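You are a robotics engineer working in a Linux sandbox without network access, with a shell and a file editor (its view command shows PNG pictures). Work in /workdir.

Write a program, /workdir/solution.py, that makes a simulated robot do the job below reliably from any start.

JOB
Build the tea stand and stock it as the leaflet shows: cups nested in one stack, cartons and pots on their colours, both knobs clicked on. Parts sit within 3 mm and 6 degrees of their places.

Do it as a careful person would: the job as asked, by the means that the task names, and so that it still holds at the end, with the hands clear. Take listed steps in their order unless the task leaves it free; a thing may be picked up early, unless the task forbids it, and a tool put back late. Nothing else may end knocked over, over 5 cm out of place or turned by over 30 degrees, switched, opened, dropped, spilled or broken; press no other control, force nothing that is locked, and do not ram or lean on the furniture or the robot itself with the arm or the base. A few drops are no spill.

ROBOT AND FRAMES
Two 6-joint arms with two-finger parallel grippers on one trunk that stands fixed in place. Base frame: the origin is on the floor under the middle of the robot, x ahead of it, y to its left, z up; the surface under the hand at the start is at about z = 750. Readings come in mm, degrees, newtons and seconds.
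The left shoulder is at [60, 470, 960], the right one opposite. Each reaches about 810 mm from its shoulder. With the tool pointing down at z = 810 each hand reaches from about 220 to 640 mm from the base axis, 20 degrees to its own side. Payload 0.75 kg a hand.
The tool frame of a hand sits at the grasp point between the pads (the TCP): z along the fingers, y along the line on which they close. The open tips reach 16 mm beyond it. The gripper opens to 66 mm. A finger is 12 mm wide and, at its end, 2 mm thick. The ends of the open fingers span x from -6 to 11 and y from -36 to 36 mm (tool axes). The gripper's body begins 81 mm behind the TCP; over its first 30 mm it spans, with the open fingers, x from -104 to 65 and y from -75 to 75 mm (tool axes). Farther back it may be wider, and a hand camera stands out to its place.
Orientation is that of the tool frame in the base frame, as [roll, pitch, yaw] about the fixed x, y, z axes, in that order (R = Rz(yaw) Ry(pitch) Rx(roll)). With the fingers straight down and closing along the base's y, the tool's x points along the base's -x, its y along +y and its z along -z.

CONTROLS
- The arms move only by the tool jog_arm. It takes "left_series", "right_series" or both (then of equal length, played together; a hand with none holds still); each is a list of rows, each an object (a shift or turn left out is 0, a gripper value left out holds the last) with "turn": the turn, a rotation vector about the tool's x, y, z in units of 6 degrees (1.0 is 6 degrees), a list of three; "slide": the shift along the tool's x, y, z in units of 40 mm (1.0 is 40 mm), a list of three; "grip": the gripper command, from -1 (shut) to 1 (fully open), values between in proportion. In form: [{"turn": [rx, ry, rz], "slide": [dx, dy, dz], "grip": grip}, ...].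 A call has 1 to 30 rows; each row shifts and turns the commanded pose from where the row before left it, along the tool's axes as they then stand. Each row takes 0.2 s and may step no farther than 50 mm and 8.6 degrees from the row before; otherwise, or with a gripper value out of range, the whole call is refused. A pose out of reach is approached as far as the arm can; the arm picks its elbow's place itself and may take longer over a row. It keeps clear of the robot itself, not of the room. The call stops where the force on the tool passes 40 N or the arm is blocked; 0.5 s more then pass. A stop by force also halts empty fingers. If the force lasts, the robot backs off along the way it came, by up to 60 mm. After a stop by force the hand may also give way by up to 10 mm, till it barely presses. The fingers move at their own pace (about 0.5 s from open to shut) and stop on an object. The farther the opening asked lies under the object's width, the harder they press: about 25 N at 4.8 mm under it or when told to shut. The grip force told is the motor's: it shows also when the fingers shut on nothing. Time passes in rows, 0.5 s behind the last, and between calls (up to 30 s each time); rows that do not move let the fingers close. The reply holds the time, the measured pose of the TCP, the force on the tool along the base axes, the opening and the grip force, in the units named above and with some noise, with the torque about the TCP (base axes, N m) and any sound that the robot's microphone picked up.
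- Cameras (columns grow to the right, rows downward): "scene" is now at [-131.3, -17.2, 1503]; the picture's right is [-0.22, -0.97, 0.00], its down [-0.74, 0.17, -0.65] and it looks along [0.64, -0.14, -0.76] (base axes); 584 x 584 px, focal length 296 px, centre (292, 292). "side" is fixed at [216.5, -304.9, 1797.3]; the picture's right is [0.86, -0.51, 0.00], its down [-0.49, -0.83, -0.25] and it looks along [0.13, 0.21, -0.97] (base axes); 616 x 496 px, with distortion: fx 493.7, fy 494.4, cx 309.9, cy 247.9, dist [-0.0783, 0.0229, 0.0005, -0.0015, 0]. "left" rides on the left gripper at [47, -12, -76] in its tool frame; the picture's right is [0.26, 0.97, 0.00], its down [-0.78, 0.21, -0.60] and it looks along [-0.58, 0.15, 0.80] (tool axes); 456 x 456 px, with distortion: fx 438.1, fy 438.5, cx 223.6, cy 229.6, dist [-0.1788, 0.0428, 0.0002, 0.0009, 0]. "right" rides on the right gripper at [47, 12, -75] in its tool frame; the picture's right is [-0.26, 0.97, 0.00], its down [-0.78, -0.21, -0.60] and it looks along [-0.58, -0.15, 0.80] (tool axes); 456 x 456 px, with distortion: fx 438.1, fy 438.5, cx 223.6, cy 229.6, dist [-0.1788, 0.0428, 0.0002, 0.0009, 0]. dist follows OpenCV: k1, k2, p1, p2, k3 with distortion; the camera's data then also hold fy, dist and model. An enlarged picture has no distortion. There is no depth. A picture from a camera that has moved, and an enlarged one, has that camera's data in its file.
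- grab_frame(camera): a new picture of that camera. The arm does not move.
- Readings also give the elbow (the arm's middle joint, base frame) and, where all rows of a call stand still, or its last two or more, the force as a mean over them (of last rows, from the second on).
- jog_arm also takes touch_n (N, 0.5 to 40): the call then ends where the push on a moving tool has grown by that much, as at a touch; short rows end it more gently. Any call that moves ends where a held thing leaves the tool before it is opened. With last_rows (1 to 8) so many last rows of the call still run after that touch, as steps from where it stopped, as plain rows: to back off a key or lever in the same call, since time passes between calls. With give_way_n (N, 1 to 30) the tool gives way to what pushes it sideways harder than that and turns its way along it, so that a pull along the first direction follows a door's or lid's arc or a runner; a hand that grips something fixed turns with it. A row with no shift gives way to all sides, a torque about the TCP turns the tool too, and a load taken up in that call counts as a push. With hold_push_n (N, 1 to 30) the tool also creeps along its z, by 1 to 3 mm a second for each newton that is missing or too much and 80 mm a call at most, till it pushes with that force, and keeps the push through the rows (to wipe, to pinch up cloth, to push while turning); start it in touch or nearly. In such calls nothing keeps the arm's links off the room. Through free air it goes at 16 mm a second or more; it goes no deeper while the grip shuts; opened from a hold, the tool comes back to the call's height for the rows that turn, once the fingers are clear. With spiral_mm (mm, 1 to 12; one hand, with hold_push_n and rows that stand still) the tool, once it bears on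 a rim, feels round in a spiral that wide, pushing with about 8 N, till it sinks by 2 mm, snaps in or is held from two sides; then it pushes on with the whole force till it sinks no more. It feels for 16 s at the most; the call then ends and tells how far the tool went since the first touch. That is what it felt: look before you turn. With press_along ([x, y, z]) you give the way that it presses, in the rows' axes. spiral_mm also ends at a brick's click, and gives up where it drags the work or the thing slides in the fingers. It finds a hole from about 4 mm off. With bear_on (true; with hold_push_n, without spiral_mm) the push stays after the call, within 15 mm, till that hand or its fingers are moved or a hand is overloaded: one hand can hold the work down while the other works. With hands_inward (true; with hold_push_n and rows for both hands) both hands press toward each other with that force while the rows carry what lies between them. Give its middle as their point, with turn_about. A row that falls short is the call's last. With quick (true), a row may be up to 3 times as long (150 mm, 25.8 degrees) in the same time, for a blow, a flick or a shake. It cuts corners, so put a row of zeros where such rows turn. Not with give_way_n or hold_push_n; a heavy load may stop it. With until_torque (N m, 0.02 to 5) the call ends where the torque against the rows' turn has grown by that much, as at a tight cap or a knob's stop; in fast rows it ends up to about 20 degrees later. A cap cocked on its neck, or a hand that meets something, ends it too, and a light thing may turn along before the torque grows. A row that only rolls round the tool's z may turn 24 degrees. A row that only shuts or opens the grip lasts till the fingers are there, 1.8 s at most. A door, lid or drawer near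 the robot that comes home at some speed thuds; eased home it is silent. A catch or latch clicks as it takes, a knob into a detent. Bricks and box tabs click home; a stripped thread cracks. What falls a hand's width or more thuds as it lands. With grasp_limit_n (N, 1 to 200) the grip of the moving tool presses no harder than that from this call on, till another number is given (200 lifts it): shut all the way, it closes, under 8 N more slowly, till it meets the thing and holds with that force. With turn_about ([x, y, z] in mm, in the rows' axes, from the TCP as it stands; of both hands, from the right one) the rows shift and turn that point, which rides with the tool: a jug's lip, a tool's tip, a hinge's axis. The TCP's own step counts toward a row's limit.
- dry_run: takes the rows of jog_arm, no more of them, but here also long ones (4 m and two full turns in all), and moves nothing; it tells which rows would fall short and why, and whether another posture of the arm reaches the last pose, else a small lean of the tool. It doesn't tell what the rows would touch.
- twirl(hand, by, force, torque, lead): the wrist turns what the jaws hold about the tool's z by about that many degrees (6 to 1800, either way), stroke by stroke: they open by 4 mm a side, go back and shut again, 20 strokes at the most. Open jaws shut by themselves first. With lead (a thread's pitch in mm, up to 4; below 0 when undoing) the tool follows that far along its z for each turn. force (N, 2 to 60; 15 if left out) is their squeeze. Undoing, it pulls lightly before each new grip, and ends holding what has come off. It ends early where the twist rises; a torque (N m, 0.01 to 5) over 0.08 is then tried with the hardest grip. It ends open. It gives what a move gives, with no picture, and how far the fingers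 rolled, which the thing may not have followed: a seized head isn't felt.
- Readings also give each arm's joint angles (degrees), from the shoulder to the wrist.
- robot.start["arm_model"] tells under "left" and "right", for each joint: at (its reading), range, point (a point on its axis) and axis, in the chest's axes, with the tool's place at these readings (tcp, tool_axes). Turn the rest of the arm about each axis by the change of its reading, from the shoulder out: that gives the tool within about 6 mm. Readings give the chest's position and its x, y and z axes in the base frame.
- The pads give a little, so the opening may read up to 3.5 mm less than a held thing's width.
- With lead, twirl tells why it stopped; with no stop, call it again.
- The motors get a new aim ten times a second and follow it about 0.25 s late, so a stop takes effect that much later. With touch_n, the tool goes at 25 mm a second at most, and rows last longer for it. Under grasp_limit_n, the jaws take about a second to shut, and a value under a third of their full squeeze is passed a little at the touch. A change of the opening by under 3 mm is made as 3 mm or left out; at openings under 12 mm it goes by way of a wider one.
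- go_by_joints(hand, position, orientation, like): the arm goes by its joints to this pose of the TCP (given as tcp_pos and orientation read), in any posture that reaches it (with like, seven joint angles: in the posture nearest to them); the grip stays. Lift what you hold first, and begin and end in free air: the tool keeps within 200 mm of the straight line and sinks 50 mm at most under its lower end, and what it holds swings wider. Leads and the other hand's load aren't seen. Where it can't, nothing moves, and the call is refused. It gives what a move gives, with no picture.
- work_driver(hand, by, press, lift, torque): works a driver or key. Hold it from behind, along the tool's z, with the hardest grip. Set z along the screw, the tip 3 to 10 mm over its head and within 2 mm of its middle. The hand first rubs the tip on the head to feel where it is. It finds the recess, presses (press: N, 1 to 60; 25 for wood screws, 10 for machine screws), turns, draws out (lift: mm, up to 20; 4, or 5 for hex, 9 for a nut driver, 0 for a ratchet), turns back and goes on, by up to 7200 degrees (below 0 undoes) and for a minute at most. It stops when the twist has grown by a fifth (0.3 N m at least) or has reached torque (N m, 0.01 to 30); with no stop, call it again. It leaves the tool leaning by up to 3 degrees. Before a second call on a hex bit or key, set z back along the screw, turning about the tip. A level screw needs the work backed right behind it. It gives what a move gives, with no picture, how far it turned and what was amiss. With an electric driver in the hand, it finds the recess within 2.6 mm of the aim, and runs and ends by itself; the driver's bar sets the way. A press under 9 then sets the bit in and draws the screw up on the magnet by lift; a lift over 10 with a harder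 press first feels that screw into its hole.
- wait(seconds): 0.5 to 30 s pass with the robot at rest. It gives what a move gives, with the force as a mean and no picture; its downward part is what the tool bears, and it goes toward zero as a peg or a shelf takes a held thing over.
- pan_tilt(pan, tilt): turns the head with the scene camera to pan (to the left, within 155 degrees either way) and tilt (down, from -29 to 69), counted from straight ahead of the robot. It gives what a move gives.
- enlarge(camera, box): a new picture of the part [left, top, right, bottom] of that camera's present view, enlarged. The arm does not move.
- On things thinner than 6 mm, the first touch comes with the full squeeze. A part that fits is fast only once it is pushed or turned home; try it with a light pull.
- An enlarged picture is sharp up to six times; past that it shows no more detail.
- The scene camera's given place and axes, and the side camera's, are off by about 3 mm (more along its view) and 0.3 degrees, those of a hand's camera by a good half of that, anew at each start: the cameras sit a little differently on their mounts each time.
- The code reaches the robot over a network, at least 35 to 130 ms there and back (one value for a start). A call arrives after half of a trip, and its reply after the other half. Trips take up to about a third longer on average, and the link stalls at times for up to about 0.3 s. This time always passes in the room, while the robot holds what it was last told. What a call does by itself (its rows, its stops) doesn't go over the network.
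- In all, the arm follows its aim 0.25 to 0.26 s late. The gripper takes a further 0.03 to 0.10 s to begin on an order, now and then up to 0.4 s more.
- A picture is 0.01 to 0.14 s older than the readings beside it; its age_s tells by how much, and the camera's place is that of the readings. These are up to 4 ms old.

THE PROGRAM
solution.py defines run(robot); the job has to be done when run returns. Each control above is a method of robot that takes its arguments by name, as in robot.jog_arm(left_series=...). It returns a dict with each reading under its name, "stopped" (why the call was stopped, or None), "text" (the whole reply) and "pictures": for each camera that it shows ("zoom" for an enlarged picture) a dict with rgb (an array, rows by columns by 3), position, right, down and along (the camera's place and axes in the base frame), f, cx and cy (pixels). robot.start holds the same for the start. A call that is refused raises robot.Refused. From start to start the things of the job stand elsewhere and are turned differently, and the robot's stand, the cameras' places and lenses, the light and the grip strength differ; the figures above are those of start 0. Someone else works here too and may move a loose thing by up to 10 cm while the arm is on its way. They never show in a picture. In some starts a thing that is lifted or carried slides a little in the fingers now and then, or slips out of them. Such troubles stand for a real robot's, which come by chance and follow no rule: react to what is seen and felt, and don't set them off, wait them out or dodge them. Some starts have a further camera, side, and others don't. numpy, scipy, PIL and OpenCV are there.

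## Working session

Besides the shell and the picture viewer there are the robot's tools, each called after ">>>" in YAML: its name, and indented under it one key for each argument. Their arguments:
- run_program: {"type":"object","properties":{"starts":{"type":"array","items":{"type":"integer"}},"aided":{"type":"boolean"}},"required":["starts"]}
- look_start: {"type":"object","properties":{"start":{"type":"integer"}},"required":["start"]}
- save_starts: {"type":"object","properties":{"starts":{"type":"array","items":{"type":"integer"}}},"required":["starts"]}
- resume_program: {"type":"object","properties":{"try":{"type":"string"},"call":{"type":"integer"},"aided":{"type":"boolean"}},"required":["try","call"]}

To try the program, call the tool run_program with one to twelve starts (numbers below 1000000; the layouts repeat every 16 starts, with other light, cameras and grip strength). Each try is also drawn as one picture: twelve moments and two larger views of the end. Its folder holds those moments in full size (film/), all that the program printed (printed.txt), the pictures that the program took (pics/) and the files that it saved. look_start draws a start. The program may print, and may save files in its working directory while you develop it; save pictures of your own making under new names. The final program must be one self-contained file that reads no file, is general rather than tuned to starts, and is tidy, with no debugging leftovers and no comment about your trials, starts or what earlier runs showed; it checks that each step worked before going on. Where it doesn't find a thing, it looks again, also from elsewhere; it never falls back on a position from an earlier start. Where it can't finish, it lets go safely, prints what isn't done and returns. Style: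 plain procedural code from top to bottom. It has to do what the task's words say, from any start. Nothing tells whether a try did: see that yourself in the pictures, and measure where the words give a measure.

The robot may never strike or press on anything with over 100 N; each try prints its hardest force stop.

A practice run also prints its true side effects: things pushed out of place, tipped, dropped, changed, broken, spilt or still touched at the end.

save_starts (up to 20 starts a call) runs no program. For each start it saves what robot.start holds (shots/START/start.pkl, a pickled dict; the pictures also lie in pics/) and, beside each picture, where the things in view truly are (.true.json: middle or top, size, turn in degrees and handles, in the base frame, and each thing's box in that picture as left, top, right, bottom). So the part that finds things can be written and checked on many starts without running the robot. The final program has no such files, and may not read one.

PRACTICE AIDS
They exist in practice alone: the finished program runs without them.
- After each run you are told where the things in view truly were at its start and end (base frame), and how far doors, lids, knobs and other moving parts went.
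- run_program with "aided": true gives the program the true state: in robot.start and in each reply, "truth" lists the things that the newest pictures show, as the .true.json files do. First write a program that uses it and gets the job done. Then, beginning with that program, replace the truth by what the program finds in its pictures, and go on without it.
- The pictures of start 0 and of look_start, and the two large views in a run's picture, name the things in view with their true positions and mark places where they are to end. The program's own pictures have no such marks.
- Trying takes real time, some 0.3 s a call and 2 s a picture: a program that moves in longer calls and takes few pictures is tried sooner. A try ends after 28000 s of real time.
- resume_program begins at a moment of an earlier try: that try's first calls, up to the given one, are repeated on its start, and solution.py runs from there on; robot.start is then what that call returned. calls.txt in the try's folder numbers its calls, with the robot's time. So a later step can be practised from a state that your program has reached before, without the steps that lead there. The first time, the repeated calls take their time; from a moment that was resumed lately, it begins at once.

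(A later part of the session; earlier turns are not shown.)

```bash
cd /workdir; cat src/80_job.py; cat src/wrap.py; cat src/e8.py; cat src/e19.py; cat tmp/t1.py
```

```text
# ---------------------------------------------------------------- the job

def tray_point(arm, point):
    """A point in the tray's axes, with x counted toward this arm's side."""
    return apply(where(THINGS["tray"]), np.multiply(point, (-arm["side"], 1, 1)))


def go_and_see(arm, eye, target):
    T = viewpoint(arm, eye, target)
    arm["resting"] = False
    if T is None or not travel(arm, T):
        return []
    view = take(arm["name"])
    return [frozen(view)] if observe([view]) else []


def rest(arm):
    """Takes a hand aside, to where its camera sees the stand."""
    if not arm["resting"]:
        set_opening(arm, 66)
        go_and_see(arm, tray_point(arm, (470, -150, 330)), apply(where(THINGS["base"]), (0, 0, 50)))
        arm["resting"] = True


def search_table():
    """Looks from all sides for the loose things that are not known."""
    views = []
    find_base()
    for arm in ARMS.values():
        rest(other(arm))
        for eye, target in SURVEY_LOOKS:
            views += go_and_see(arm, tray_point(arm, eye), tray_point(arm, target))
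        rest(arm)
    if not THINGS["leaflet"]["known"]:
        find_leaflet()
    scene = table_views()
    forget_moved(observe(scene))
    views += [frozen(view) for view in scene]
    for thing in missing_parts():
        if thing["T"][:3, 3].any():
            find_again(thing, views)
    for view in views:
        explain(view)
    for kinds in 2 * (("wall",) + PLATES, ("cup",), CARTONS, POTS, ("knob",), ("rail",)):
        for thing in missing_parts():
            if thing["kind"] in kinds:
                find(thing, views)


def survey():
    """Finds all parts, and the errors of both arms. Returns whether the kit was found."""
    for arm in ARMS.values():
        travel(arm, tool_pose((300, arm["side"] * 520, 1080), -UP, (-1, 0, 0)))
    if not find_kit():
        return False
    for arm in ARMS.values():
        for eye, target in SURVEY_LOOKS:
            T = viewpoint(arm, tray_point(arm, eye), tray_point(arm, target))
            if T is not None and travel(arm, T) and calibrate(arm) > 0.6:
                break
        else:
            return False
        rest(arm)
    search_table()
    return True


def set_up(robot):
    start = robot.start
    STATE.update(robot=robot, wide=start["pictures"])
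    STATE["scene"] = frame(np.eye(4), frame(stated_pose(start["pictures"]["scene"])), (3, 3, 5, 0.3, 0.3, 0.3))
    for hand in ("left", "right"):
        set_up_arm(start, hand)
    note_reply(start)
    set_up_things()


def list_places():
    """The places on the stand, in the order in which they are filled."""
    base, places = THINGS["base"], []
    way, floor = np.sign(base["T"][0, 0]), DECK - RECESS_DEPTH

    def add(kind, T, gates, lodge=4.5, below=()):
        places.append(frame(T, base, kind=kind, nominal=T, gates=gates, lodge=lodge, below=below, thing=None))

    for side in (way, -way):
        add("wall", flat(0, side * WALL_Y, DECK - GROOVE_DEPTH), (GROOVE_DEPTH,))
    for side in (-way, way):
        add("divider", flat(side * DIVIDER_X, 0, DECK, 90), (48, 23.5), 15)
    for colour in CARTONS[::int(way)] + POTS[::int(way)]:
        add(colour, flat(POCKET_X[colour], 0, floor, 90), (RECESS_DEPTH,))
    add("cup", flat(CUP_X, 0, floor), (RECESS_DEPTH,), 6)
    for number in range(1, 5):
        add("cup", flat(CUP_X, 0, floor + number * CUP_PITCH), (), CUP_DROP + 8, places[-1:])
    for side in (-way, way):
        add("panel", flat(side * PANEL_X, 0, DECK, 90), (48, 23.5), 15)
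    panels = places[-2:]
    add("rail", flat(0, 0, DECK + 135), (22,), 12, panels)
    for panel in panels[::-1]:
        add("knob", flat(panel["T"][0, 3], 0, DECK + 145), (12,), 6, [panel])
    return places


def sits(thing, place, shift=2.7, angle=4.5):
    """Whether a thing is where its place is, by default well within what the job allows."""
    misses = np.array([difference(T, where(thing)) for T in twins(thing, where(THINGS["base"]) @ place["nominal"])])
    return bool((norm(misses[:, :3], axis=1) < shift).any() and norm(misses[:, 3:5], axis=1).min() < angle
                and (thing["shape"]["round"] or abs(misses[:, 5]).min() < angle))


def stop_at(thing, T):
    """A place on the table at which a thing is set down for a while."""
    tray = THINGS["tray"]
    return frame(inverse(where(tray)) @ T, tray, kind="stop", below=(),
                 gates=(11,) if thing["kind"] in PLATES else (), lodge=20 if thing["kind"] == "rail" else 7)


def relay(thing, land, sources, targets):
    """The plan that brings a thing to a free place from which it can be taken on to its own, or None."""
    plan = plan_relay(thing, sources, targets, land)
    return plan and dict(plan, cost=plan["cost"] + (10 if thing["kind"] == "wall" else 2), thing=thing, place=stop_at(thing, plan["end"]))


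def choose(place):
    """The thing and the plan by which a place is best filled, or a thing is brought nearer to it."""
    things = [t for t in known_things() if t["kind"] == place["kind"] and not t["done"]]
    things = [t for t in things if t["on"] is THINGS["base"]] or things
    ends = [sites_for(thing, where(place)) for thing in things]
    plans = [dict(plan, thing=thing, place=place) for thing, (_, *sites) in zip(things, ends) if (plan := plan_direct(*sites))]
    for thing, sites in zip(things, ends):
        if min((plan["cost"] for plan in plans), default=np.inf) > 6 and (plan := relay(thing, *sites)):
            plans.append(plan)
    return min(plans, key=lambda plan: plan["cost"], default=None)


def look_after(arm, thing, place):
    """Finds how a thing stands that has been let go at a place, and notes whether a knob was heard to snap on."""
    thing["snapped"] = thing["snapped"] or place["kind"] == "knob" and new_snap()
    put(thing, where(place), place["on"], (1, 1, 2 if place["kind"] == "cup" else 0.6, 0.8, 0.8, 1))
    loosen(THINGS["base"], (1, 1, 0, 0, 0, 0.3))
    views = views_of(arm, surroundings(thing, where(place)))
    guesses = [thing["T"] @ pose((0, 0, z), turn(lean)) for z in (2, 8) for lean in ((0, 0, 0), (6, 0, 0), (-6, 0, 0), (0, 6, 0), (0, -6, 0))]
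    thing["known"] = observe_anew(views, thing, thing, guesses, (4, 4, 3, 3, 3, 3)) >= SEEN or thing["snapped"]


def set_back(arm, taken_at):
    """Lowers what the hand holds to where the tool was when it took it."""
    clear = entry_height(arm["held"], taken_at @ inverse(where(arm["tool"])) @ where(arm["held"]), relief())
    travel(arm, shifted(taken_at, (clear + HOVER) * UP))
    align(arm, taken_at, 1.0)
    descend(arm, foot_of(arm), taken_at, least=2, most=15, press=3.5)


def push_home(arm, thing, place):
    """Pushes a knob that was not heard to snap on, or a cup that stands too high in the stack, and looks at it again."""
    for allowed in (2.4, 4.0, 5.5):
        if not (thing["known"] and lodged(thing, place)):
            return
        if place["kind"] == "knob" and not thing["snapped"]:
            tamp(arm, thing)
        elif place["kind"] == "cup" and place["below"] and thing["T"][2, 3] > place["nominal"][2, 3] + allowed:
            press_in(arm, thing)
        else:
            return
        look_after(arm, thing, place)


def carry(plan):
    """Takes a thing to the end of its plan, or else back to where it was, and lets it go. Returns whether it is seen at the end."""
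    arm, thing, place = plan["arm"], plan["thing"], plan["place"]
    place["T"] = inverse(where(place["on"])) @ plan["end"]
    follow(place)
    rest(other(arm))
    plan["carrier"] = thing["on"]
    origin = stop_at(thing, plan["start"]) if thing["on"] is THINGS["tray"] else place
    if not (pick(arm, thing, plan) and seat(arm, place)):
        if thing["known"]:
            thing["failed"].append((plan["start"] @ plan["grasp"]["T"])[:3, :3])
        place = origin
        if holds(arm) and not (look_held(arm) and seat(arm, place)) and holds(arm):
            set_back(arm, hand_pose(arm, where(place)))
    if not holds(arm):
        if arm["held"]:
            let_go(arm, THINGS["tray"])
            put(thing, where(place), place["on"], np.ones(6))
            thing["known"] = False
        return False
    let_go(arm, place["on"])
    look_after(arm, thing, place)
    push_home(arm, thing, place)
    return thing["known"] and place is plan["place"]


def filled(place):
    """Whether a part is seen to be in this place for good, which is then noted."""
    for thing in known_things():
        if thing["kind"] == place["kind"] and thing["on"] is THINGS["base"] and not thing["done"]:
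            if thing["snapped"] if thing["kind"] == "knob" else (lodged if thing["kind"] == "cup" else sits)(thing, place):
                thing["done"], place["thing"] = True, thing
                return True
    return False


def fill(place):
    """Brings a part to its place. Returns whether it sits there."""
    for _ in range(7):
        if missing_parts():
            search_table()
            if filled(place):
                return True
        follow(place)
        plan = choose(place)
        if plan and carry(plan) and filled(place):
            return True
    return False


def move_rail_aside(place):
    """Takes the rail from behind the base while the hands can still reach it there."""
    rail = THINGS["rail"]
    for _ in range(3):
        if missing_parts():
            search_table()
        plan = rail["known"] and relay(rail, *sites_for(rail, where(place)))
        if not plan or carry(plan):
            return


def report(places):
    """Looks at the stand from both sides and from above, and prints what is not done."""
    base = THINGS["base"]
    observe([take(camera, around(where(base), (-170, 170), (-70, 70), (0, 200))) for camera in ("scene", *ARMS)])
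    for place in places:
        if place["thing"] is None:
            print("Not done: the place of the %s at %s on the base is not filled." % (place["kind"], place["nominal"][:3, 3].round()))
        elif not sits(place["thing"], place, 3, 6):
            print("In doubt: the %s is not seen exactly in its place." % place["thing"]["name"])


def run(robot):
    set_up(robot)
    places = []
    try:
        if survey():
            places = list_places()
            move_rail_aside(next(place for place in places if place["kind"] == "rail"))
            for place in places:
                if not fill(place):
                    break
        else:
            print("Not done: the kit was not found, and nothing was moved.")
    except robot.Refused as refusal:
        print("The robot refused a call:", refusal)
    for arm in ARMS.values():
        if arm["held"]:
            descend(arm, foot_of(arm), shifted(where(arm["tool"]), -400 * UP), most=10, press=3)
            let_go(arm, THINGS["tray"])
    if places:
        for arm in ARMS.values():
            rest(arm)
        report(places)


# ======================================== development only
import pickle,time,os,glob,functools
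np.set_printoptions(precision=2,suppress=True,linewidth=200)
DEV=dict(n=0,calls=0,log=None,pics=True,truth={},moves=[])
def L(*a):
    if DEV['log'] is None: DEV['log']=open('log.txt','w')
    print('[%d t%.0f c%.0f]'%(DEV['calls'],STATE.get('reply',{}).get('time_s',0),time.process_time()),*a,file=DEV['log'],flush=True)
class Counting:
    def __init__(s,r): s.r=r; s.start=r.start; s.Refused=r.Refused
    def __getattr__(s,k):
        f=getattr(s.r,k)
        def g(**kw):
            DEV['calls']+=1
            if DEV['calls']>DEV.get('cap',1e9): DEV['cap']=1e9; raise RuntimeError('call cap')
            r=f(**kw)
            snd=[l for l in r.get('text','').split('\n') if any(w in l.lower() for w in ('sound','heard','click','thud'))]
            if snd: L('SOUND',snd,[(a,b) for a,b in r.items() if 'sound' in a])
            if k=='enlarge' and DEV['calls']<12: L('KEYS',list(r))
            if r.get('truth'): DEV['truth']=r['truth']
            return r
        return g
def draw(view,groups):
    im=view['rgb'].astype(np.float32); gain=230/np.percentile(im[::4,::4],98)
    im=(255*np.clip(im*gain/255,0,1)**.85).astype(np.uint8)
    for g in groups:
        if g['view'] is view:
            for p,ok in zip(g['pixels'],g['good']):
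                cv2.circle(im,tuple(np.round((p-.5)*16).astype(int).tolist()),14,(0,255,0) if ok else (255,0,255),-1,cv2.LINE_AA,4)
    return cv2.resize(im,(520,520),interpolation=cv2.INTER_AREA) if im.shape[0]>520 else cv2.copyMakeBorder(im,0,520-im.shape[0],0,520-im.shape[1],0)
def rel(t,to=None):
    D=inverse(where(THINGS['base']) if to is None else to)@where(t); return np.r_[D[:3,3],turn_vector(D[:3,:3])]
def at():
    a=DEV.get('arm'); p=DEV.get('place')
    return rel(a['held'],where(p)) if a and p and a['held'] else ''
_observe=observe
def observe(views,things=None):
    if DEV.get('in'): return _observe(views,things)
    DEV['in']=True
    before={h:where(a['tool']) for h,a in ARMS.items()}; held={h:inverse(before[h])@where(a['held']) for h,a in ARMS.items() if a['held']}
    B=where(THINGS['base']); a0=at(); snapshot('s%03d.pkl'%(DEV['n']+1),[v['camera'] for v in views])
    try: G=_observe(views,things)
    finally: DEV['in']=False
    DEV['n']+=1
    if DEV['pics']: cv2.imwrite('v%03d.jpg'%DEV['n'],np.hstack([draw(v,G) for v in views])[...,::-1])
    h=views[-1]['camera']; txt=''
    if h in ARMS:
        txt='corr %.1f'%norm(difference(before[h],where(ARMS[h]['tool']))[:3])
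        if h in held:
            sl=difference(held[h],inverse(where(ARMS[h]['tool']))@where(ARMS[h]['held']))
            txt+=' %s %s %.2f%s at %s'%('slip' if norm(sl[:3])<2.5 and norm(sl[3:])<3 else 'SLIDE',sl.round(1),agreement(G,ARMS[h]['held'])[0],[agreement(G,ARMS[h]['held'],v)[1] for v in views],at())
    db=difference(B,where(THINGS['base']))
    if norm(db)>1: txt+=' base %s'%db.round(1)
    poor=[(t['name'],round(s,2),round(n/max(s,.01))) for t in known_things() for s,n in [agreement(G,t)] if s<.5 and sum(len(g['good']) for g in G if g['thing'] is t)>15]
    L('look',DEV['n'],' '.join('%s%.2f'%(v['camera'][0],agreement(G,view=v)[0]) for v in views),txt,'POOR %s'%str(poor).replace('np.float64','') if poor else '')
    return G
_jog=jog
def jog(arm,aims,stride=30.0,**o):
    a=arm['aim']; b=where(arm['tool']); q0=arm['q']; r=_jog(arm,aims,stride,**o); T=where(arm['tool'])
    print(DEV['calls'],arm['name'][0],*np.r_[arm['q'],arm['q']-q0,solve_joints(arm,inverse(arm['shoulder'])@arm['aim'])+arm['flange']['total']-arm['q']].round(2),file=DEV.setdefault('jl',open('joints.txt','a')),flush=True)
    L('    jog',arm['name'][0],len(aims),'d',(aims[-1][:3,3]-a[:3,3]).round(1),'mv',(T[:3,3]-b[:3,3]).round(1),'off',(arm['reading'][:3,3]-arm['aim'][:3,3]).round(1),'w',arm['opening'],'g',STATE['reply'][arm['name']+'_finger_force'],'s %.1f'%slack(arm),'F',np.round(STATE['reply'][arm['name']+'_contact_force']).astype(int),'STOP '+r if r else '',at())
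    return r
def logged(name,before=None,after=None):
    f=globals()[name]
    def g(*a,**k):
        if before: before(*a,**k)
        r=f(*a,**k)
        if after: after(r,*a,**k)
        return r
    globals()[name]=g
def describe(p):
    if p is None: return None
    G=p['grasp']['T']
    return '%s %s cost %.1f at %s w%d along %s%s'%(p['thing']['name'],p['arm']['name'],p['cost'],apply(G,PAD).round(),p['grasp']['width'],(p['start']@G)[:3,2],' RELAY %s'%p['place']['T'][:3,3] if p['place']['on'] is THINGS['tray'] else '')
logged('choose',None,lambda r,p,*a:L('PLAN',p['kind'],describe(r)))
logged('pick',lambda *a:DEV.update(place=None),lambda r,arm,t,p:L('PICK',t['name'],r,arm['opening']))
logged('seat',lambda arm,p:DEV.update(arm=arm,place=p),lambda r,arm,p:L('SEAT',r))
logged('enter',None,lambda r,*a:L(' ENTER',a[-1],at()))
logged('lower_held',None,lambda r,arm,p,h,**k:L('  lower',round(float(h[2]),1),r,at()))
logged('let_go',lambda *a:L('  release',at()))
logged('tamp',lambda arm,t:L('  TAMP',t['name'],rel(t,where(DEV['place']))))
logged('look_after',None,lambda r,arm,t,p:L('  AFTER',t['known'],rel(t,where(p))))
logged('calibrate',None,lambda r,arm:L('CALIB',arm['name'],round(r,2),difference(arm['mount'],arm['camera']['T'])))
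logged('set_back',lambda *a:L('SETBACK'))
logged('attach',lambda arm,t,g:L('  grasp off',(where(arm['tool'])[:3,3]-(where(t)@g['T'])[:3,3]).round(1),'w',arm['opening']))
logged('relay',None,lambda r,*a:L(' relay',describe(r)))
logged('carry',None,lambda r,*a:L('CARRY',r))
logged('rub',None,lambda r,*a:L('  RUB',r,at()))
logged('forget_moved',None,lambda r,*a:r and L('MOVED',[n for n,t in THINGS.items() if not t['known']]))
logged('travel',None,lambda r,arm,g:r or L('TRAVEL FAILED',difference(where(arm['tool']),g)))
logged('press_in',lambda arm,t:L('  PRESS',t['name'],rel(t)))
logged('sits',None,lambda r,t,p,*a:L('SITS',t['name'],r,rel(t,where(p))))
logged('search_table',None,lambda r,*a:L('SEARCH missing',[n for n,t in THINGS.items() if not t['known']]))
def snapshot(name,*more):
    "light copy of the state, without shapes"
    S={k:v for k,v in STATE.items() if k not in('robot','wide','reply')}; S['covariance']=S['covariance'].astype(np.float32) if more else S['covariance']
    if not more: S.update(wide=STATE['wide'],reply=STATE['reply'])
    bodies=list(THINGS.values())+[b for a in ARMS.values() for b in bodies_of(a)]; shapes=[b['shape'] for b in bodies]
    for b in bodies: b['shape']={}
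    try: pickle.dump((S,FRAMES,ARMS,THINGS,DEV['calls'])+more,open(name,'wb'))
    finally:
        for b,s in zip(bodies,shapes): b['shape']=s
def checkpoint(tag):
    note_reply(STATE['robot'].wait(seconds=.5))
    snapshot('cp_%s.pkl'%tag)
    L('CHECKPOINT',tag)
def resume(robot):
    "state saved at the moment that robot.start shows, or False"
    if robot.start['time_s']<1: return False
    S,F,A,T,calls=pickle.load(open('/workdir/runs/%s/cp_%s.pkl'%RESUME,'rb'))
    STATE.update(S); FRAMES[:]=F; ARMS.update(A); THINGS.update(T); DEV['calls']=calls
    for th in THINGS.values(): th['shape']=SHAPES[th['kind']]; th['play']=EDGE_PLAY.get(th['kind'],.1)
    for a in ARMS.values():
        for b,s in zip(bodies_of(a),FINGER_SHAPES+[palm_shape(a['side']),UPPER_ARM,FOREARM]): b['shape']=s
    old=STATE['places']; new=_leaflet()
    for o,n in zip(old,new): o.update({k:v for k,v in n.items() if k not in('thing','below')})
    STATE['robot']=robot
    return True
_run=run; _fill=fill
SKIP=()
def fill(place):
    k=[p is place for p in STATE['places']].index(True)
    if place['thing'] or place['kind'] in SKIP: return True
    if k==0: checkpoint('00')
    DEV['cap']=min(DEV['calls']+450,2600)
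    r=_fill(place); L('FILL',k,place['kind'],r); DEV['cap']=1e9
    checkpoint('%02d'%(k+1))
    return r or place['kind'] in CARTONS+POTS+('knob',)
_leaflet=list_places
def list_places():
    STATE['places']=_leaflet(); return STATE['places']
def run(robot):
    robot=Counting(robot)
    try:
        if robot.start['time_s']<1: return _run(robot)
        resume(robot)
        for place in STATE['places']:
            if not fill(place): break
        for arm in ARMS.values(): rest(arm)
        report(STATE['places'])
    except RuntimeError as e: print('ERR',e); L('ERR',e); checkpoint('99')
def run(robot):
    robot=Counting(robot)
    set_up(robot); L('SURVEY',survey()); STATE['places']=list_places(); checkpoint('0a')
    try:
        for k,place in enumerate([p for p in STATE['places'] if p['kind']=='cup'][:NCUPS]):
            DEV['cap']=DEV['calls']+200
            r=fill(place); L('FILL',k,place['kind'],r)
            if not r: break
    except RuntimeError as e: print('ERR',e); L('ERR',e); return
    DEV['cap']=1e9
    for arm in ARMS.values():
        if not arm['held']: rest(arm)
NCUPS=5
exec(open('/workdir/dev.py').read())
import re,json
def print_turn(cup, views, PRINT=((18, 31), (20, 29), (26, 18), (29, 20), (32, 21)),lo=0.3,thr=0.55):
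    """The turn about its axis at which the picture on a cup's wall is seen; the same picture is on the opposite side."""
    angles, (heights, widths) = np.arange(360.0), np.transpose(PRINT)
    outward = np.c_[np.cos(np.radians(angles)), np.sin(np.radians(angles)), 0 * angles]
    wall = (outward * (22.5 + 0.118 * heights)[:, None, None] + heights[:, None, None] * UP).reshape(-1, 3)
    points, votes = apply(where(cup), wall), np.zeros(len(wall))
    for view in views:
        C = where(view["frame"])
        X, rays = apply(inverse(C), points), unit(points - C[:3, 3])
        depth = cast([(b["shape"], where(b)) for b in known_things() + view["robot"]], C[:3, 3], rays)[0]
        facing = -(rays @ where(cup)[:3, :3] * unit(wall * (1, 1, 0))).sum(1)
        pixels = project(view, X)
        seen = in_picture(view, pixels) & (depth > norm(X, axis=1) - 2) & (facing > lo)
        if seen.sum() > 100:
            light = np.log(read_pixels(view["rgb"][..., 1].astype(np.float32), pixels[None])[0] + DARK)
            votes += seen * facing ** 2 * np.tanh(4 * (light - np.percentile(light[seen], 25) - thr))
    offsets = abs((angles[:180, None] - angles + 90) % 180 - 90)
    scores = np.einsum("ra,rta->t", votes.reshape(len(heights), -1), np.tanh((widths[:, None, None] - offsets) / 3))
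    return float(scores.argmax()),scores
res=[]
for k in (2,6,7,14,8,1,9,12):
    run='046_start%d'%k; L=open('runs/%s/log.txt'%run).read()
    tr=[x for x in json.load(open(glob.glob('shots/%d/pics/*scene.true.json'%k)[0]))['things'] if 'cup' in x['name']]
    ls=[]; row=[]
    for l in L.split('\n'):
        m=re.search(r'\] look (\d+)',l)
        if m: ls.append(int(m.group(1)))
        m=re.search(r'PICK (cup \d) True',l)
        if m:
            name=m.group(1); r=[]
            for j in (ls[-2],ls[-1]):
                V=load_look(run,j); observe(V); cup=THINGS[name]
                if j==ls[-2]: x=min(tr,key=lambda x:norm(np.array(x['centre'][:2])-where(cup)[:2,3]))
                r.append([round((print_turn(cup,vs)[0]+yaw_of(where(cup))-x['yaw']+90)%180-90) for vs in (V[:2],V[:1],V[1:2])])
            row.append(r); res.append(r)
    print(k,row)
res=np.array(res); print(np.median(res,0),np.percentile(abs(res),[50,80,95],axis=0))
```

```bash
cd /workdir; cat src/00_head.py src/10_geometry.py src/20_parts.py
```

```text
"""Builds the tea stand of the leaflet and stocks it."""
import itertools

import cv2
import numpy as np
from numpy.linalg import norm
from scipy.spatial import ConvexHull

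EDGE_STEP = 1.5          # mm between the points that stand for an edge
ROUND_EDGE = 500         # edges numbered from here on are outlines of round faces
DARK = 6.0               # added to pixel values before their logarithm is taken
SHADE = 0.65             # the share of a change in brightness that is put down to light and shade
SEEN = 0.3               # the share of its edges by which a thing counts as seen
CELL = 4                 # pixels along the side of a cell in the search for things
UP = np.array([0.0, 0.0, 1.0])
SAG = 3.0                # mm that the tool hangs below its aim
TOOL_PLAY = np.array([0.35, 0.35, 0.35, 0.1, 0.1, 0.1])       # what the arm's model leaves unexplained
LOW_JOINTS = np.array([-160, -85, 19, -165, 14, -166])
HIGH_JOINTS = np.array([160, 78, 150, 165, 120, 166])
RELIEF_CORNER, RELIEF_PITCH, RELIEF_CELLS = np.array([100.0, -800.0]), 1.5, (600, 1068)
MARGINS = np.array([1.5, 4.5, 9.0, 18.0])
SAFE_HEIGHT = 25.0       # mm that the hand and its load keep above all things on their way
PAD = np.array([2.5, 0.0, 8.0])                        # the middle of the pads' ends, in the tool's axes
HOVER = 26.0             # mm above the first touch from which the hand comes down
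SLACK_UP, SLACK_DOWN = -8.0, 4.5       # mm that the tool stays above its aim after rising and after sinking
DRAG = 3.4               # N that friction adds to the upward force on a sinking tool, till that is measured
FRICTION = np.array([0, 1.0, 0.85, 0, 0.25, 0])       # degrees that a joint's aim turns back before the joint follows
AGILITY = np.array([0.002, 0.1, 0.002, 1, 1, 1])      # how readily each joint takes on a fine correction
PECKS = ((0, 0), (0, 0), (0, 0.9), (0.9, -0.5), (-0.9, -0.5), (0, -1.7), (1.5, 0.9), (-1.5, 0.9))       # mm aside, try by try
STIFFNESS = np.array([80, 80, 80, 10, 10, 10])       # N m for each radian by which a joint is off its aim
EDGE_PLAY = {"black": 0.5, "white": 0.2, "cup": 0.25, "knob": 0.2, "green": 0.2, "red": 0.2, "yellow": 0.2}     # mm; else 0.1
SURVEY_LOOKS = (((250, -120, 400), (80, 0, 20)), ((100, -260, 350), (40, -70, 20)), ((330, -60, 420), (260, -30, 0)))

STATE = {"covariance": np.zeros((0, 0)), "snaps": 0}     # also the robot, its last reply and the scene camera
FRAMES = []                                  # every pose that is estimated
ARMS = {}
THINGS = {}


# ---------------------------------------------------------------- poses (4 x 4 matrices; mm and degrees)

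def pose(position=(0, 0, 0), rotation=None):
    T = np.eye(4)
    T[:3, 3] = position
    if rotation is not None:
        T[:3, :3] = rotation
    return T


def turn(vector):
    """Rotation matrix of a rotation vector."""
    return cv2.Rodrigues(np.radians(np.asarray(vector, float)))[0]


def turn_vector(R):
    sine = np.array([R[2, 1] - R[1, 2], R[0, 2] - R[2, 0], R[1, 0] - R[0, 1]]) / 2
    size, cosine = norm(sine), (np.trace(R) - 1) / 2
    if size < 1e-4:
        return np.degrees(sine if cosine > 0 else cv2.Rodrigues(np.ascontiguousarray(R))[0].ravel())
    return np.degrees(sine / size * np.arctan2(size, cosine))


def step(change):
    """Pose of six numbers: a shift and a rotation vector."""
    return pose(change[:3], turn(change[3:]))


def difference(A, B):
    """The six numbers that lead from pose A to pose B, in A's axes."""
    D = inverse(A) @ B
    return np.r_[D[:3, 3], turn_vector(D[:3, :3])]


def inverse(T):
    return pose(-T[:3, :3].T @ T[:3, 3], T[:3, :3].T)


def apply(T, points):
    return np.asarray(points, float) @ T[:3, :3].T + T[:3, 3]


def flat(x, y, z, yaw=0.0):
    return pose((x, y, z), turn((0, 0, yaw)))


def shifted(T, by):
    return pose(T[:3, 3] + by, T[:3, :3])


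def unit(v):
    v = np.asarray(v, float)
    return v / np.maximum(norm(v, axis=-1, keepdims=True), 1e-12)


def yaw_of(T):
    return np.degrees(np.arctan2(T[1, 0], T[0, 0]))


def tilt_of(T):
    return np.degrees(np.arccos(np.clip(T[2, 2], -1, 1)))


def nearest_rotation(axes):
    u, _, v = np.linalg.svd(np.array(axes, float).T)
    return u @ v


def tool_pose(position, along, x_toward):
    z = unit(along)
    x = unit(np.asarray(x_toward, float) - z * np.dot(x_toward, z))
    return pose(position, np.c_[x, np.cross(z, x), z])


# ---------------------------------------------------------------- convex solids, from which all shapes are made

def hull(corners, colour=None, lines=(), holes=()):
    """A convex solid. One without a colour only hides what is behind it."""
    corners = np.asarray(corners, float)
    planes = np.unique(np.round(ConvexHull(corners).equations, 5), axis=0)
    return dict(normals=planes[:, :3], offsets=-planes[:, 3], cone=None, corners=corners,
                colour=colour, shading=0.38, lines=list(lines), rings=[], holes=list(holes))


def prism(outline, y0, y1, colour=None, holes=()):
    """A convex outline in x and z, drawn out along y."""
    front, back = ([(x, y, z) for x, z in outline] for y in (y0, y1))
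    lines = list(zip(front, back)) + [(side[i - 1], side[i]) for side in (front, back) for i in range(len(side))]
    return hull(front + back, colour, lines, holes)


def block(x, y, z, colour=None, holes=()):
    return prism([(x[0], z[0]), (x[1], z[0]), (x[1], z[1]), (x[0], z[1])], y[0], y[1], colour, holes)


def drum(x, y, z, radii, colour=None, holes=(), shading=0.38):
    """An upright cylinder or cone, with one radius for each of its two heights."""
    slope = (radii[1] - radii[0]) / (z[1] - z[0])
    corners = [(x + r * np.cos(a), y + r * np.sin(a), h) for r, h in zip(radii, z) for a in np.arange(12) * np.pi / 6]
    return dict(normals=np.array([[0, 0, -1.0], [0, 0, 1.0]]), offsets=np.array([-z[0], z[1]], float),
                cone=(x, y, radii[0] - slope * z[0], slope), corners=np.array(corners), colour=colour, shading=shading,
                lines=[], rings=[(x, y, h, r) for h, r in zip(z, radii)], holes=list(holes))


def shape(solids):
    """Several solids as one body, with points along all their edges."""
    points, tangents, edges = [np.zeros((0, 3))], [np.zeros((0, 3))], [np.zeros(0, int)]
    for piece in [p for s in solids for p in [s] + s["holes"] if p["colour"] is not None]:
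        for a, b in piece["lines"]:
            span = np.subtract(b, a)
            count = int(norm(span) / EDGE_STEP)
            if count > 1:
                points.append(a + np.outer((np.arange(count) + 0.5) / count, span))
                tangents.append(np.tile(unit(span), (count, 1)))
                edges.append(np.full(count, len(edges)))
        for x, y, z, r in piece["rings"]:
            a = np.linspace(0, 2 * np.pi, 4 * int(np.pi * r / EDGE_STEP / 2), endpoint=False)
            points.append(np.c_[x + r * np.cos(a), y + r * np.sin(a), z + 0 * a])
            tangents.append(np.c_[-np.sin(a), np.cos(a), 0 * a])
            edges.append(np.full(len(a), len(edges)))
    corners = np.vstack([s["corners"] for s in solids])
    low, high = corners.min(0), corners.max(0)
    return dict(solids=solids, points=np.vstack(points), tangents=np.vstack(tangents), edges=np.concatenate(edges),
                corners=corners, low=low, high=high, middle=(low + high) / 2, radius=norm(high - low) / 2 + 2)


def crossing(solid, origin, rays):
    """Where rays enter and leave a convex solid, and by which faces (-1: the round one)."""
    rate = solid["normals"] @ rays.T
    rate[rate == 0] = 1e-12
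    t = (solid["offsets"] - solid["normals"] @ origin)[:, None] / rate
    entering, leaving = np.where(rate < 0, t, -np.inf), np.where(rate > 0, t, np.inf)
    face_in, face_out = entering.argmax(0), leaving.argmin(0)
    t_in, t_out = entering.max(0), leaving.min(0)
    if solid["cone"]:
        x, y, radius, slope = solid["cone"]
        start = np.array([origin[0] - x, origin[1] - y, radius + slope * origin[2]])
        way, sign = rays * (1, 1, slope), np.array([1, 1, -1])
        a, b, c = way ** 2 @ sign + 1e-12, way @ (start * sign), start ** 2 @ sign
        root = np.sqrt(np.maximum(b * b - a * c, 0))
        first, second = (-b - root) / a, (-b + root) / a
        first = np.where((a < 0) & (way[:, 2] < 0), -np.inf, np.where(b * b < a * c, np.inf, first))
        second = np.where((a < 0) & (way[:, 2] > 0), np.inf, second)
        face_in, face_out = np.where(first > t_in, -1, face_in), np.where(second < t_out, -1, face_out)
        t_in, t_out = np.maximum(t_in, first), np.minimum(t_out, second)
    return t_in, t_out, face_in, face_out


def face_normals(solid, faces, points):
    normals = solid["normals"][faces]
    if solid["cone"]:
        x, y, _, slope = solid["cone"]
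        around = unit(np.c_[unit(points[:, :2] - (x, y)), np.full(len(points), -slope)])
        normals = np.where(faces[:, None] < 0, around, normals)
    return normals


def cast(bodies, origin, rays):
    """Distance, body and expected log colour that each unit ray meets. Bodies are (shape, pose) pairs."""
    depth, owner = np.full(len(rays), 1e5), np.full(len(rays), -1)
    colour = np.full((len(rays), 3), np.nan)
    for index, (body, T) in enumerate(bodies):
        centre = apply(T, body["middle"]) - origin
        near = np.flatnonzero(centre @ centre - (rays @ centre) ** 2 < body["radius"] ** 2)
        if not len(near):
            continue
        start, ways = (origin - T[:3, 3]) @ T[:3, :3], rays[near] @ T[:3, :3]
        for solid in body["solids"]:
            t, t_out, face, _ = crossing(solid, start, ways)
            hit = np.flatnonzero((t < t_out) & (t > 0) & (t < depth[near]))
            if not len(hit):
                continue
            t, t_out, way = t[hit], t_out[hit], ways[hit]
            normal = face_normals(solid, face[hit], start + t[:, None] * way)
            paint = np.tile(np.array(solid["colour"] or (np.nan,) * 3, float), (len(hit), 1))
            for hole in solid["holes"]:
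                h_in, h_out, _, h_face = crossing(hole, start, way)
                inside = np.flatnonzero((h_in < t + 0.02) & (t < h_out))
                if len(inside):
                    t[inside] = h_out[inside]
                    normal[inside] = -face_normals(hole, h_face[inside], start + t[inside, None] * way[inside])
                    paint[inside] = hole["colour"] or np.nan
            seen = (t < t_out - 0.02) & (t < depth[near[hit]])
            where = near[hit[seen]]
            depth[where], owner[where] = t[seen], index
            colour[where] = np.log(paint[seen] * (1 + solid["shading"] * (normal[seen] @ T[2, :3] - 1))[:, None] + DARK)
    return depth, owner, colour


def distance_to(body, T, points):
    """How far the points are from a body, at least; below zero inside. Holes count as filled."""
    local = (points - T[:3, 3]) @ T[:3, :3]
    best = np.full(len(points), np.inf)
    for solid in body["solids"]:
        beyond = (solid["normals"] @ local.T - solid["offsets"][:, None]).max(0)
        if solid["cone"]:
            x, y, radius, slope = solid["cone"]
            beyond = np.maximum(beyond, np.hypot(local[:, 0] - x, local[:, 1] - y) - radius - slope * local[:, 2])
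        best = np.minimum(best, beyond)
    return best



def skin(body, pitch=6.0):
    """Points all over the surface of a body, by which it is tested against others."""
    if "skin" not in body:
        points = []
        for solid in body["solids"]:
            for a, b, c in solid["corners"][ConvexHull(solid["corners"]).simplices]:
                count = int(max(norm(b - a), norm(c - a), norm(c - b)) / (0.6 * pitch)) + 1
                u, v = np.array(np.triu_indices(count + 1)) / count
                points.append(a + np.outer(u, b - a) + np.outer(1 - v, c - a))
        points = np.vstack(points)
        first = np.unique(np.round(points / pitch), axis=0, return_index=True)[1]
        body["skin"] = np.vstack([body["corners"], points[first]])
    return body["skin"]

# ---------------------------------------------------------------- the kit (origin at the foot, x along the long side)

WALNUT, BIRCH, TEAL, OAK = (74, 51, 35), (106, 90, 58), (38, 59, 60), (101, 93, 69)
GROOVE, RECESS, CUP_BROWN, PAPER, FINGER_GREY = (32, 20, 12), (53, 37, 26), (54, 38, 23), (135, 135, 128), (17, 17, 18)
PAINT = {"green": (37, 82, 47), "red": (98, 38, 33), "yellow": (127, 105, 29), "white": (120, 122, 120), "black": (22, 25, 27)}
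TRAY_Z, TABLE_Z = 755.0, 750.0
DECK, GROOVE_DEPTH, RECESS_DEPTH = 26.0, 8.0, 8.0
WALL_Y, DIVIDER_X, PANEL_X, CUP_X = 42.0, 45.0, 135.0, -90.0
CUP_PITCH, CUP_SINK = 12.5, 49.3       # how far a nested cup stands above the one below, and how deep it lies in it
CUP_DROP = 14.0                        # a cup is let go this far above its place in the stack, and so settles straight
CARTONS, POTS, PLATES = ("green", "red", "yellow"), ("white", "black"), ("divider", "panel")
POCKET_X = {"green": -27.0, "red": 0.0, "yellow": 27.0, "white": 69.6, "black": 110.6}


def base_shape():
    floor = DECK - RECESS_DEPTH
    holes = [block((-150.5, 150.5), (y - 3.25, y + 3.25), (DECK - GROOVE_DEPTH, DECK), GROOVE) for y in (-WALL_Y, WALL_Y)]
    holes.append(drum(CUP_X, 0, (floor, DECK), (24.75, 24.75), RECESS))
    marks = []
    for colour, x in POCKET_X.items():
        if colour in POTS:
            holes.append(drum(x, 0, (floor, DECK), (17.75, 17.75), RECESS))
        else:
            holes.append(block((x - 11.75, x + 11.75), (-28.75, 28.75), (floor, DECK), RECESS))
        radius = 12 if colour in POTS else 9
        marks.append(drum(x, 0, (floor, floor + 0.3), (radius, radius), PAINT[colour]))
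    return shape([block((-160, 160), (-60, 60), (12, DECK), WALNUT, holes), block((-158, 158), (-56, 56), (0, 12))] + marks)


def wall_shape():
    ends = [-150] + [x + side * 3.3 for x in (-PANEL_X, -DIVIDER_X, DIVIDER_X, PANEL_X) for side in (-1, 1)] + [150]
    teeth = [prism([(a, 36), (b, 36), (b, 54), (b - 2, 56), (a + 2, 56), (a, 54)], -3, 3, BIRCH)
             for a, b in zip(ends[::2], ends[1::2])]
    return shape([block((-150, 150), (-3, 3), (0, 36), BIRCH)] + teeth)


def cross_plate(half_outline, more=()):
    """A plate with two slots from below, which straddle the long walls."""
    outline = half_outline + [(-x, z) for x, z in half_outline[::-1]]
    ends = [-58, -WALL_Y - 3.3, -WALL_Y + 3.3, WALL_Y - 3.3, WALL_Y + 3.3, 58]
    legs = [prism([(a + 1.5, 0), (b - 1.5, 0), (b, 1.5), (b, 24.5), (a, 24.5), (a, 1.5)], -3, 3, BIRCH)
            for a, b in zip(ends[::2], ends[1::2])]
    return shape([prism([(-58, 24.5), (58, 24.5)] + outline, -3, 3, BIRCH)] + legs + list(more))


def tray_shape():
    """The tray with its holders and the table, seen from where the base lies when it is delivered."""
    solids = [block((-368, 368), (-185, 125), (-5, 0), TEAL), block((-650, 650), (-215, 520), (-30, -5), OAK)]
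    solids += [block((x - 8, x + 8), (y - 8.5, y + 8.5), (0, 10)) for x in (-110, 110) for y in (-93, -146)]
    solids += [block((x - 9.5, x + 9.5), (21, 81), (0, 12)) for x in (205, 245, 285, 325)]
    solids += [block((x - 4, x + 4), (88, 118), (0, 16)) for x in (-90, 90)]
    solids += [block((x - 4, x + 4), (-190, 130), (-5, 5)) for x in (-368, 368)]
    solids += [block((-372, 372), (y - 4, y + 4), (-5, 5)) for y in (-186, 126)]
    for solid in solids:
        solid["lines"] = []
    return shape(solids)


SHAPES = {
    "base": base_shape(),
    "wall": wall_shape(),
    "tray": tray_shape(),
    "leaflet": shape([prism([(0, 0), (3, 0), (143, 264), (140, 264)], -210, 210, PAPER)]),
    "easel": shape([prism([(-10, 0), (205, 0), (140, 275)], -218, 218)]),       # the room that the leaflet takes up
    "divider": cross_plate([(58, 60), (52, 66)]),
    "panel": cross_plate([(58, 60), (20, 131), (14, 135)], [drum(0, 0, (135, 157), (3, 3), WALNUT)]),
    "rail": shape([block((-155, 155), (-12, 12), (0, 10), WALNUT,
                         [drum(x, 0, (0, 10), (4, 4), GROOVE) for x in (-PANEL_X, PANEL_X)])]),
    "cup": shape([drum(0, 0, (0, 60), (22.5, 29.6), CUP_BROWN, [drum(0, 0, (4, 60), (22.5, 28.9))]),
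                  drum(0, 0, (60, 61.8), (30.7, 30.7), PAPER, [drum(0, 0, (60, 61.8), (28.9, 28.9))], shading=0)]),
    "knob": shape([drum(0, 0, (0, 15.5), (9.9, 9.9), PAINT["red"]), drum(0, 0, (15.5, 20), (9.9, 7), PAINT["red"], shading=0.75)]),
}
for name in CARTONS:
    SHAPES[name] = shape([block((-28, 28), (-11, 11), (0, 78), PAINT[name])])
for name in POTS:
    radius = 16.6 if name == "black" else 17       # the black one mirrors its surroundings along its outline
    SHAPES[name] = shape([drum(0, 0, (0, 70), (radius, radius), PAINT[name], [drum(0, 0, (3, 70), (15.3, 15.3))]),
                          drum(0, 0, (70, 100), (13.5, 16))])
for name, body in SHAPES.items():
    body["round"] = name in ("cup", "knob") + POTS
    body["height"] = 70 if name in POTS else body["high"][2]
    body["colours"] = [solid["colour"] for solid in body["solids"] if solid["colour"]]
SHAPES["black"]["colours"] += [(22, 33, 33), (62, 50, 32)]       # the tray mirrored in it, and its stirrers

# Each part by name, with its kind and, if it comes in a holder, its place on the tray.
PARTS = [("base", "base", None), ("near wall", "wall", flat(0, -145.7, 0)), ("far wall", "wall", flat(0, -92.8, 0)),
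         ("first divider", "divider", flat(205.5, 51.1, 0, 90)), ("second divider", "divider", flat(245.5, 51.1, 0, 90)),
         ("first panel", "panel", flat(285.5, 51.1, 0, 90)), ("second panel", "panel", flat(325.5, 51.1, 0, 90)),
         ("rail", "rail", flat(0, 103, 16))]
PARTS += [(colour + " carton", colour, None) for colour in CARTONS]
PARTS += [("cup %d" % number, "cup", None) for number in range(1, 6)]
PARTS += [(colour + " pot", colour, None) for colour in POTS]
PARTS += [("knob %d" % number, "knob", None) for number in (1, 2)]


def finger_shape(side):
    """A finger, from its inner face at the tip. Only the edges that the hand's camera sees are marked."""
    def section(z, x, y):
        return [(a, side * b, z) for a in x for b in y]

    tip, waist = section(15.27, (-1.67, 8.08), (0, 2.5)), section(-20.7, (-14.47, 15.42), (3.53, 17.68))
    lines = [(tip[0], waist[0]), (tip[3], waist[3]), (tip[0], tip[2])]
    return shape([hull(tip + waist, FINGER_GREY, lines),
                  hull(waist + section(-60, (-28, 29), (5, 30)) + section(-75, (-20, 20), (5, 28)))])


def palm_shape(side):
    """The gripper behind its fingers, with the cameras on it and the wrist."""
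    rail = [(x, y, z) for z in (-72, -103) for sx in (-1, 1) for sy in (-1, 1) for x, y in ((33 * sx, 45 * sy), (20 * sx, 76 * sy))]
    return shape([hull(rail), block((33, 68), sorted((-side * 2, -side * 22)), (-100, -74)),
                  block((-107, -33), (-26, 26), (-140, -92)), block((-33, 33), (-33, 33), (-225, -103))])


FINGER_SHAPES = [finger_shape(side) for side in (1, -1)]
FOREARM = shape([block((-25, 25), (-48, 48), (-70, 22)), block((-26, 26), (-30, 30), (-320, -70))])
UPPER_ARM = shape([block((-70, 35), (-55, 55), (-40, 330))])
```

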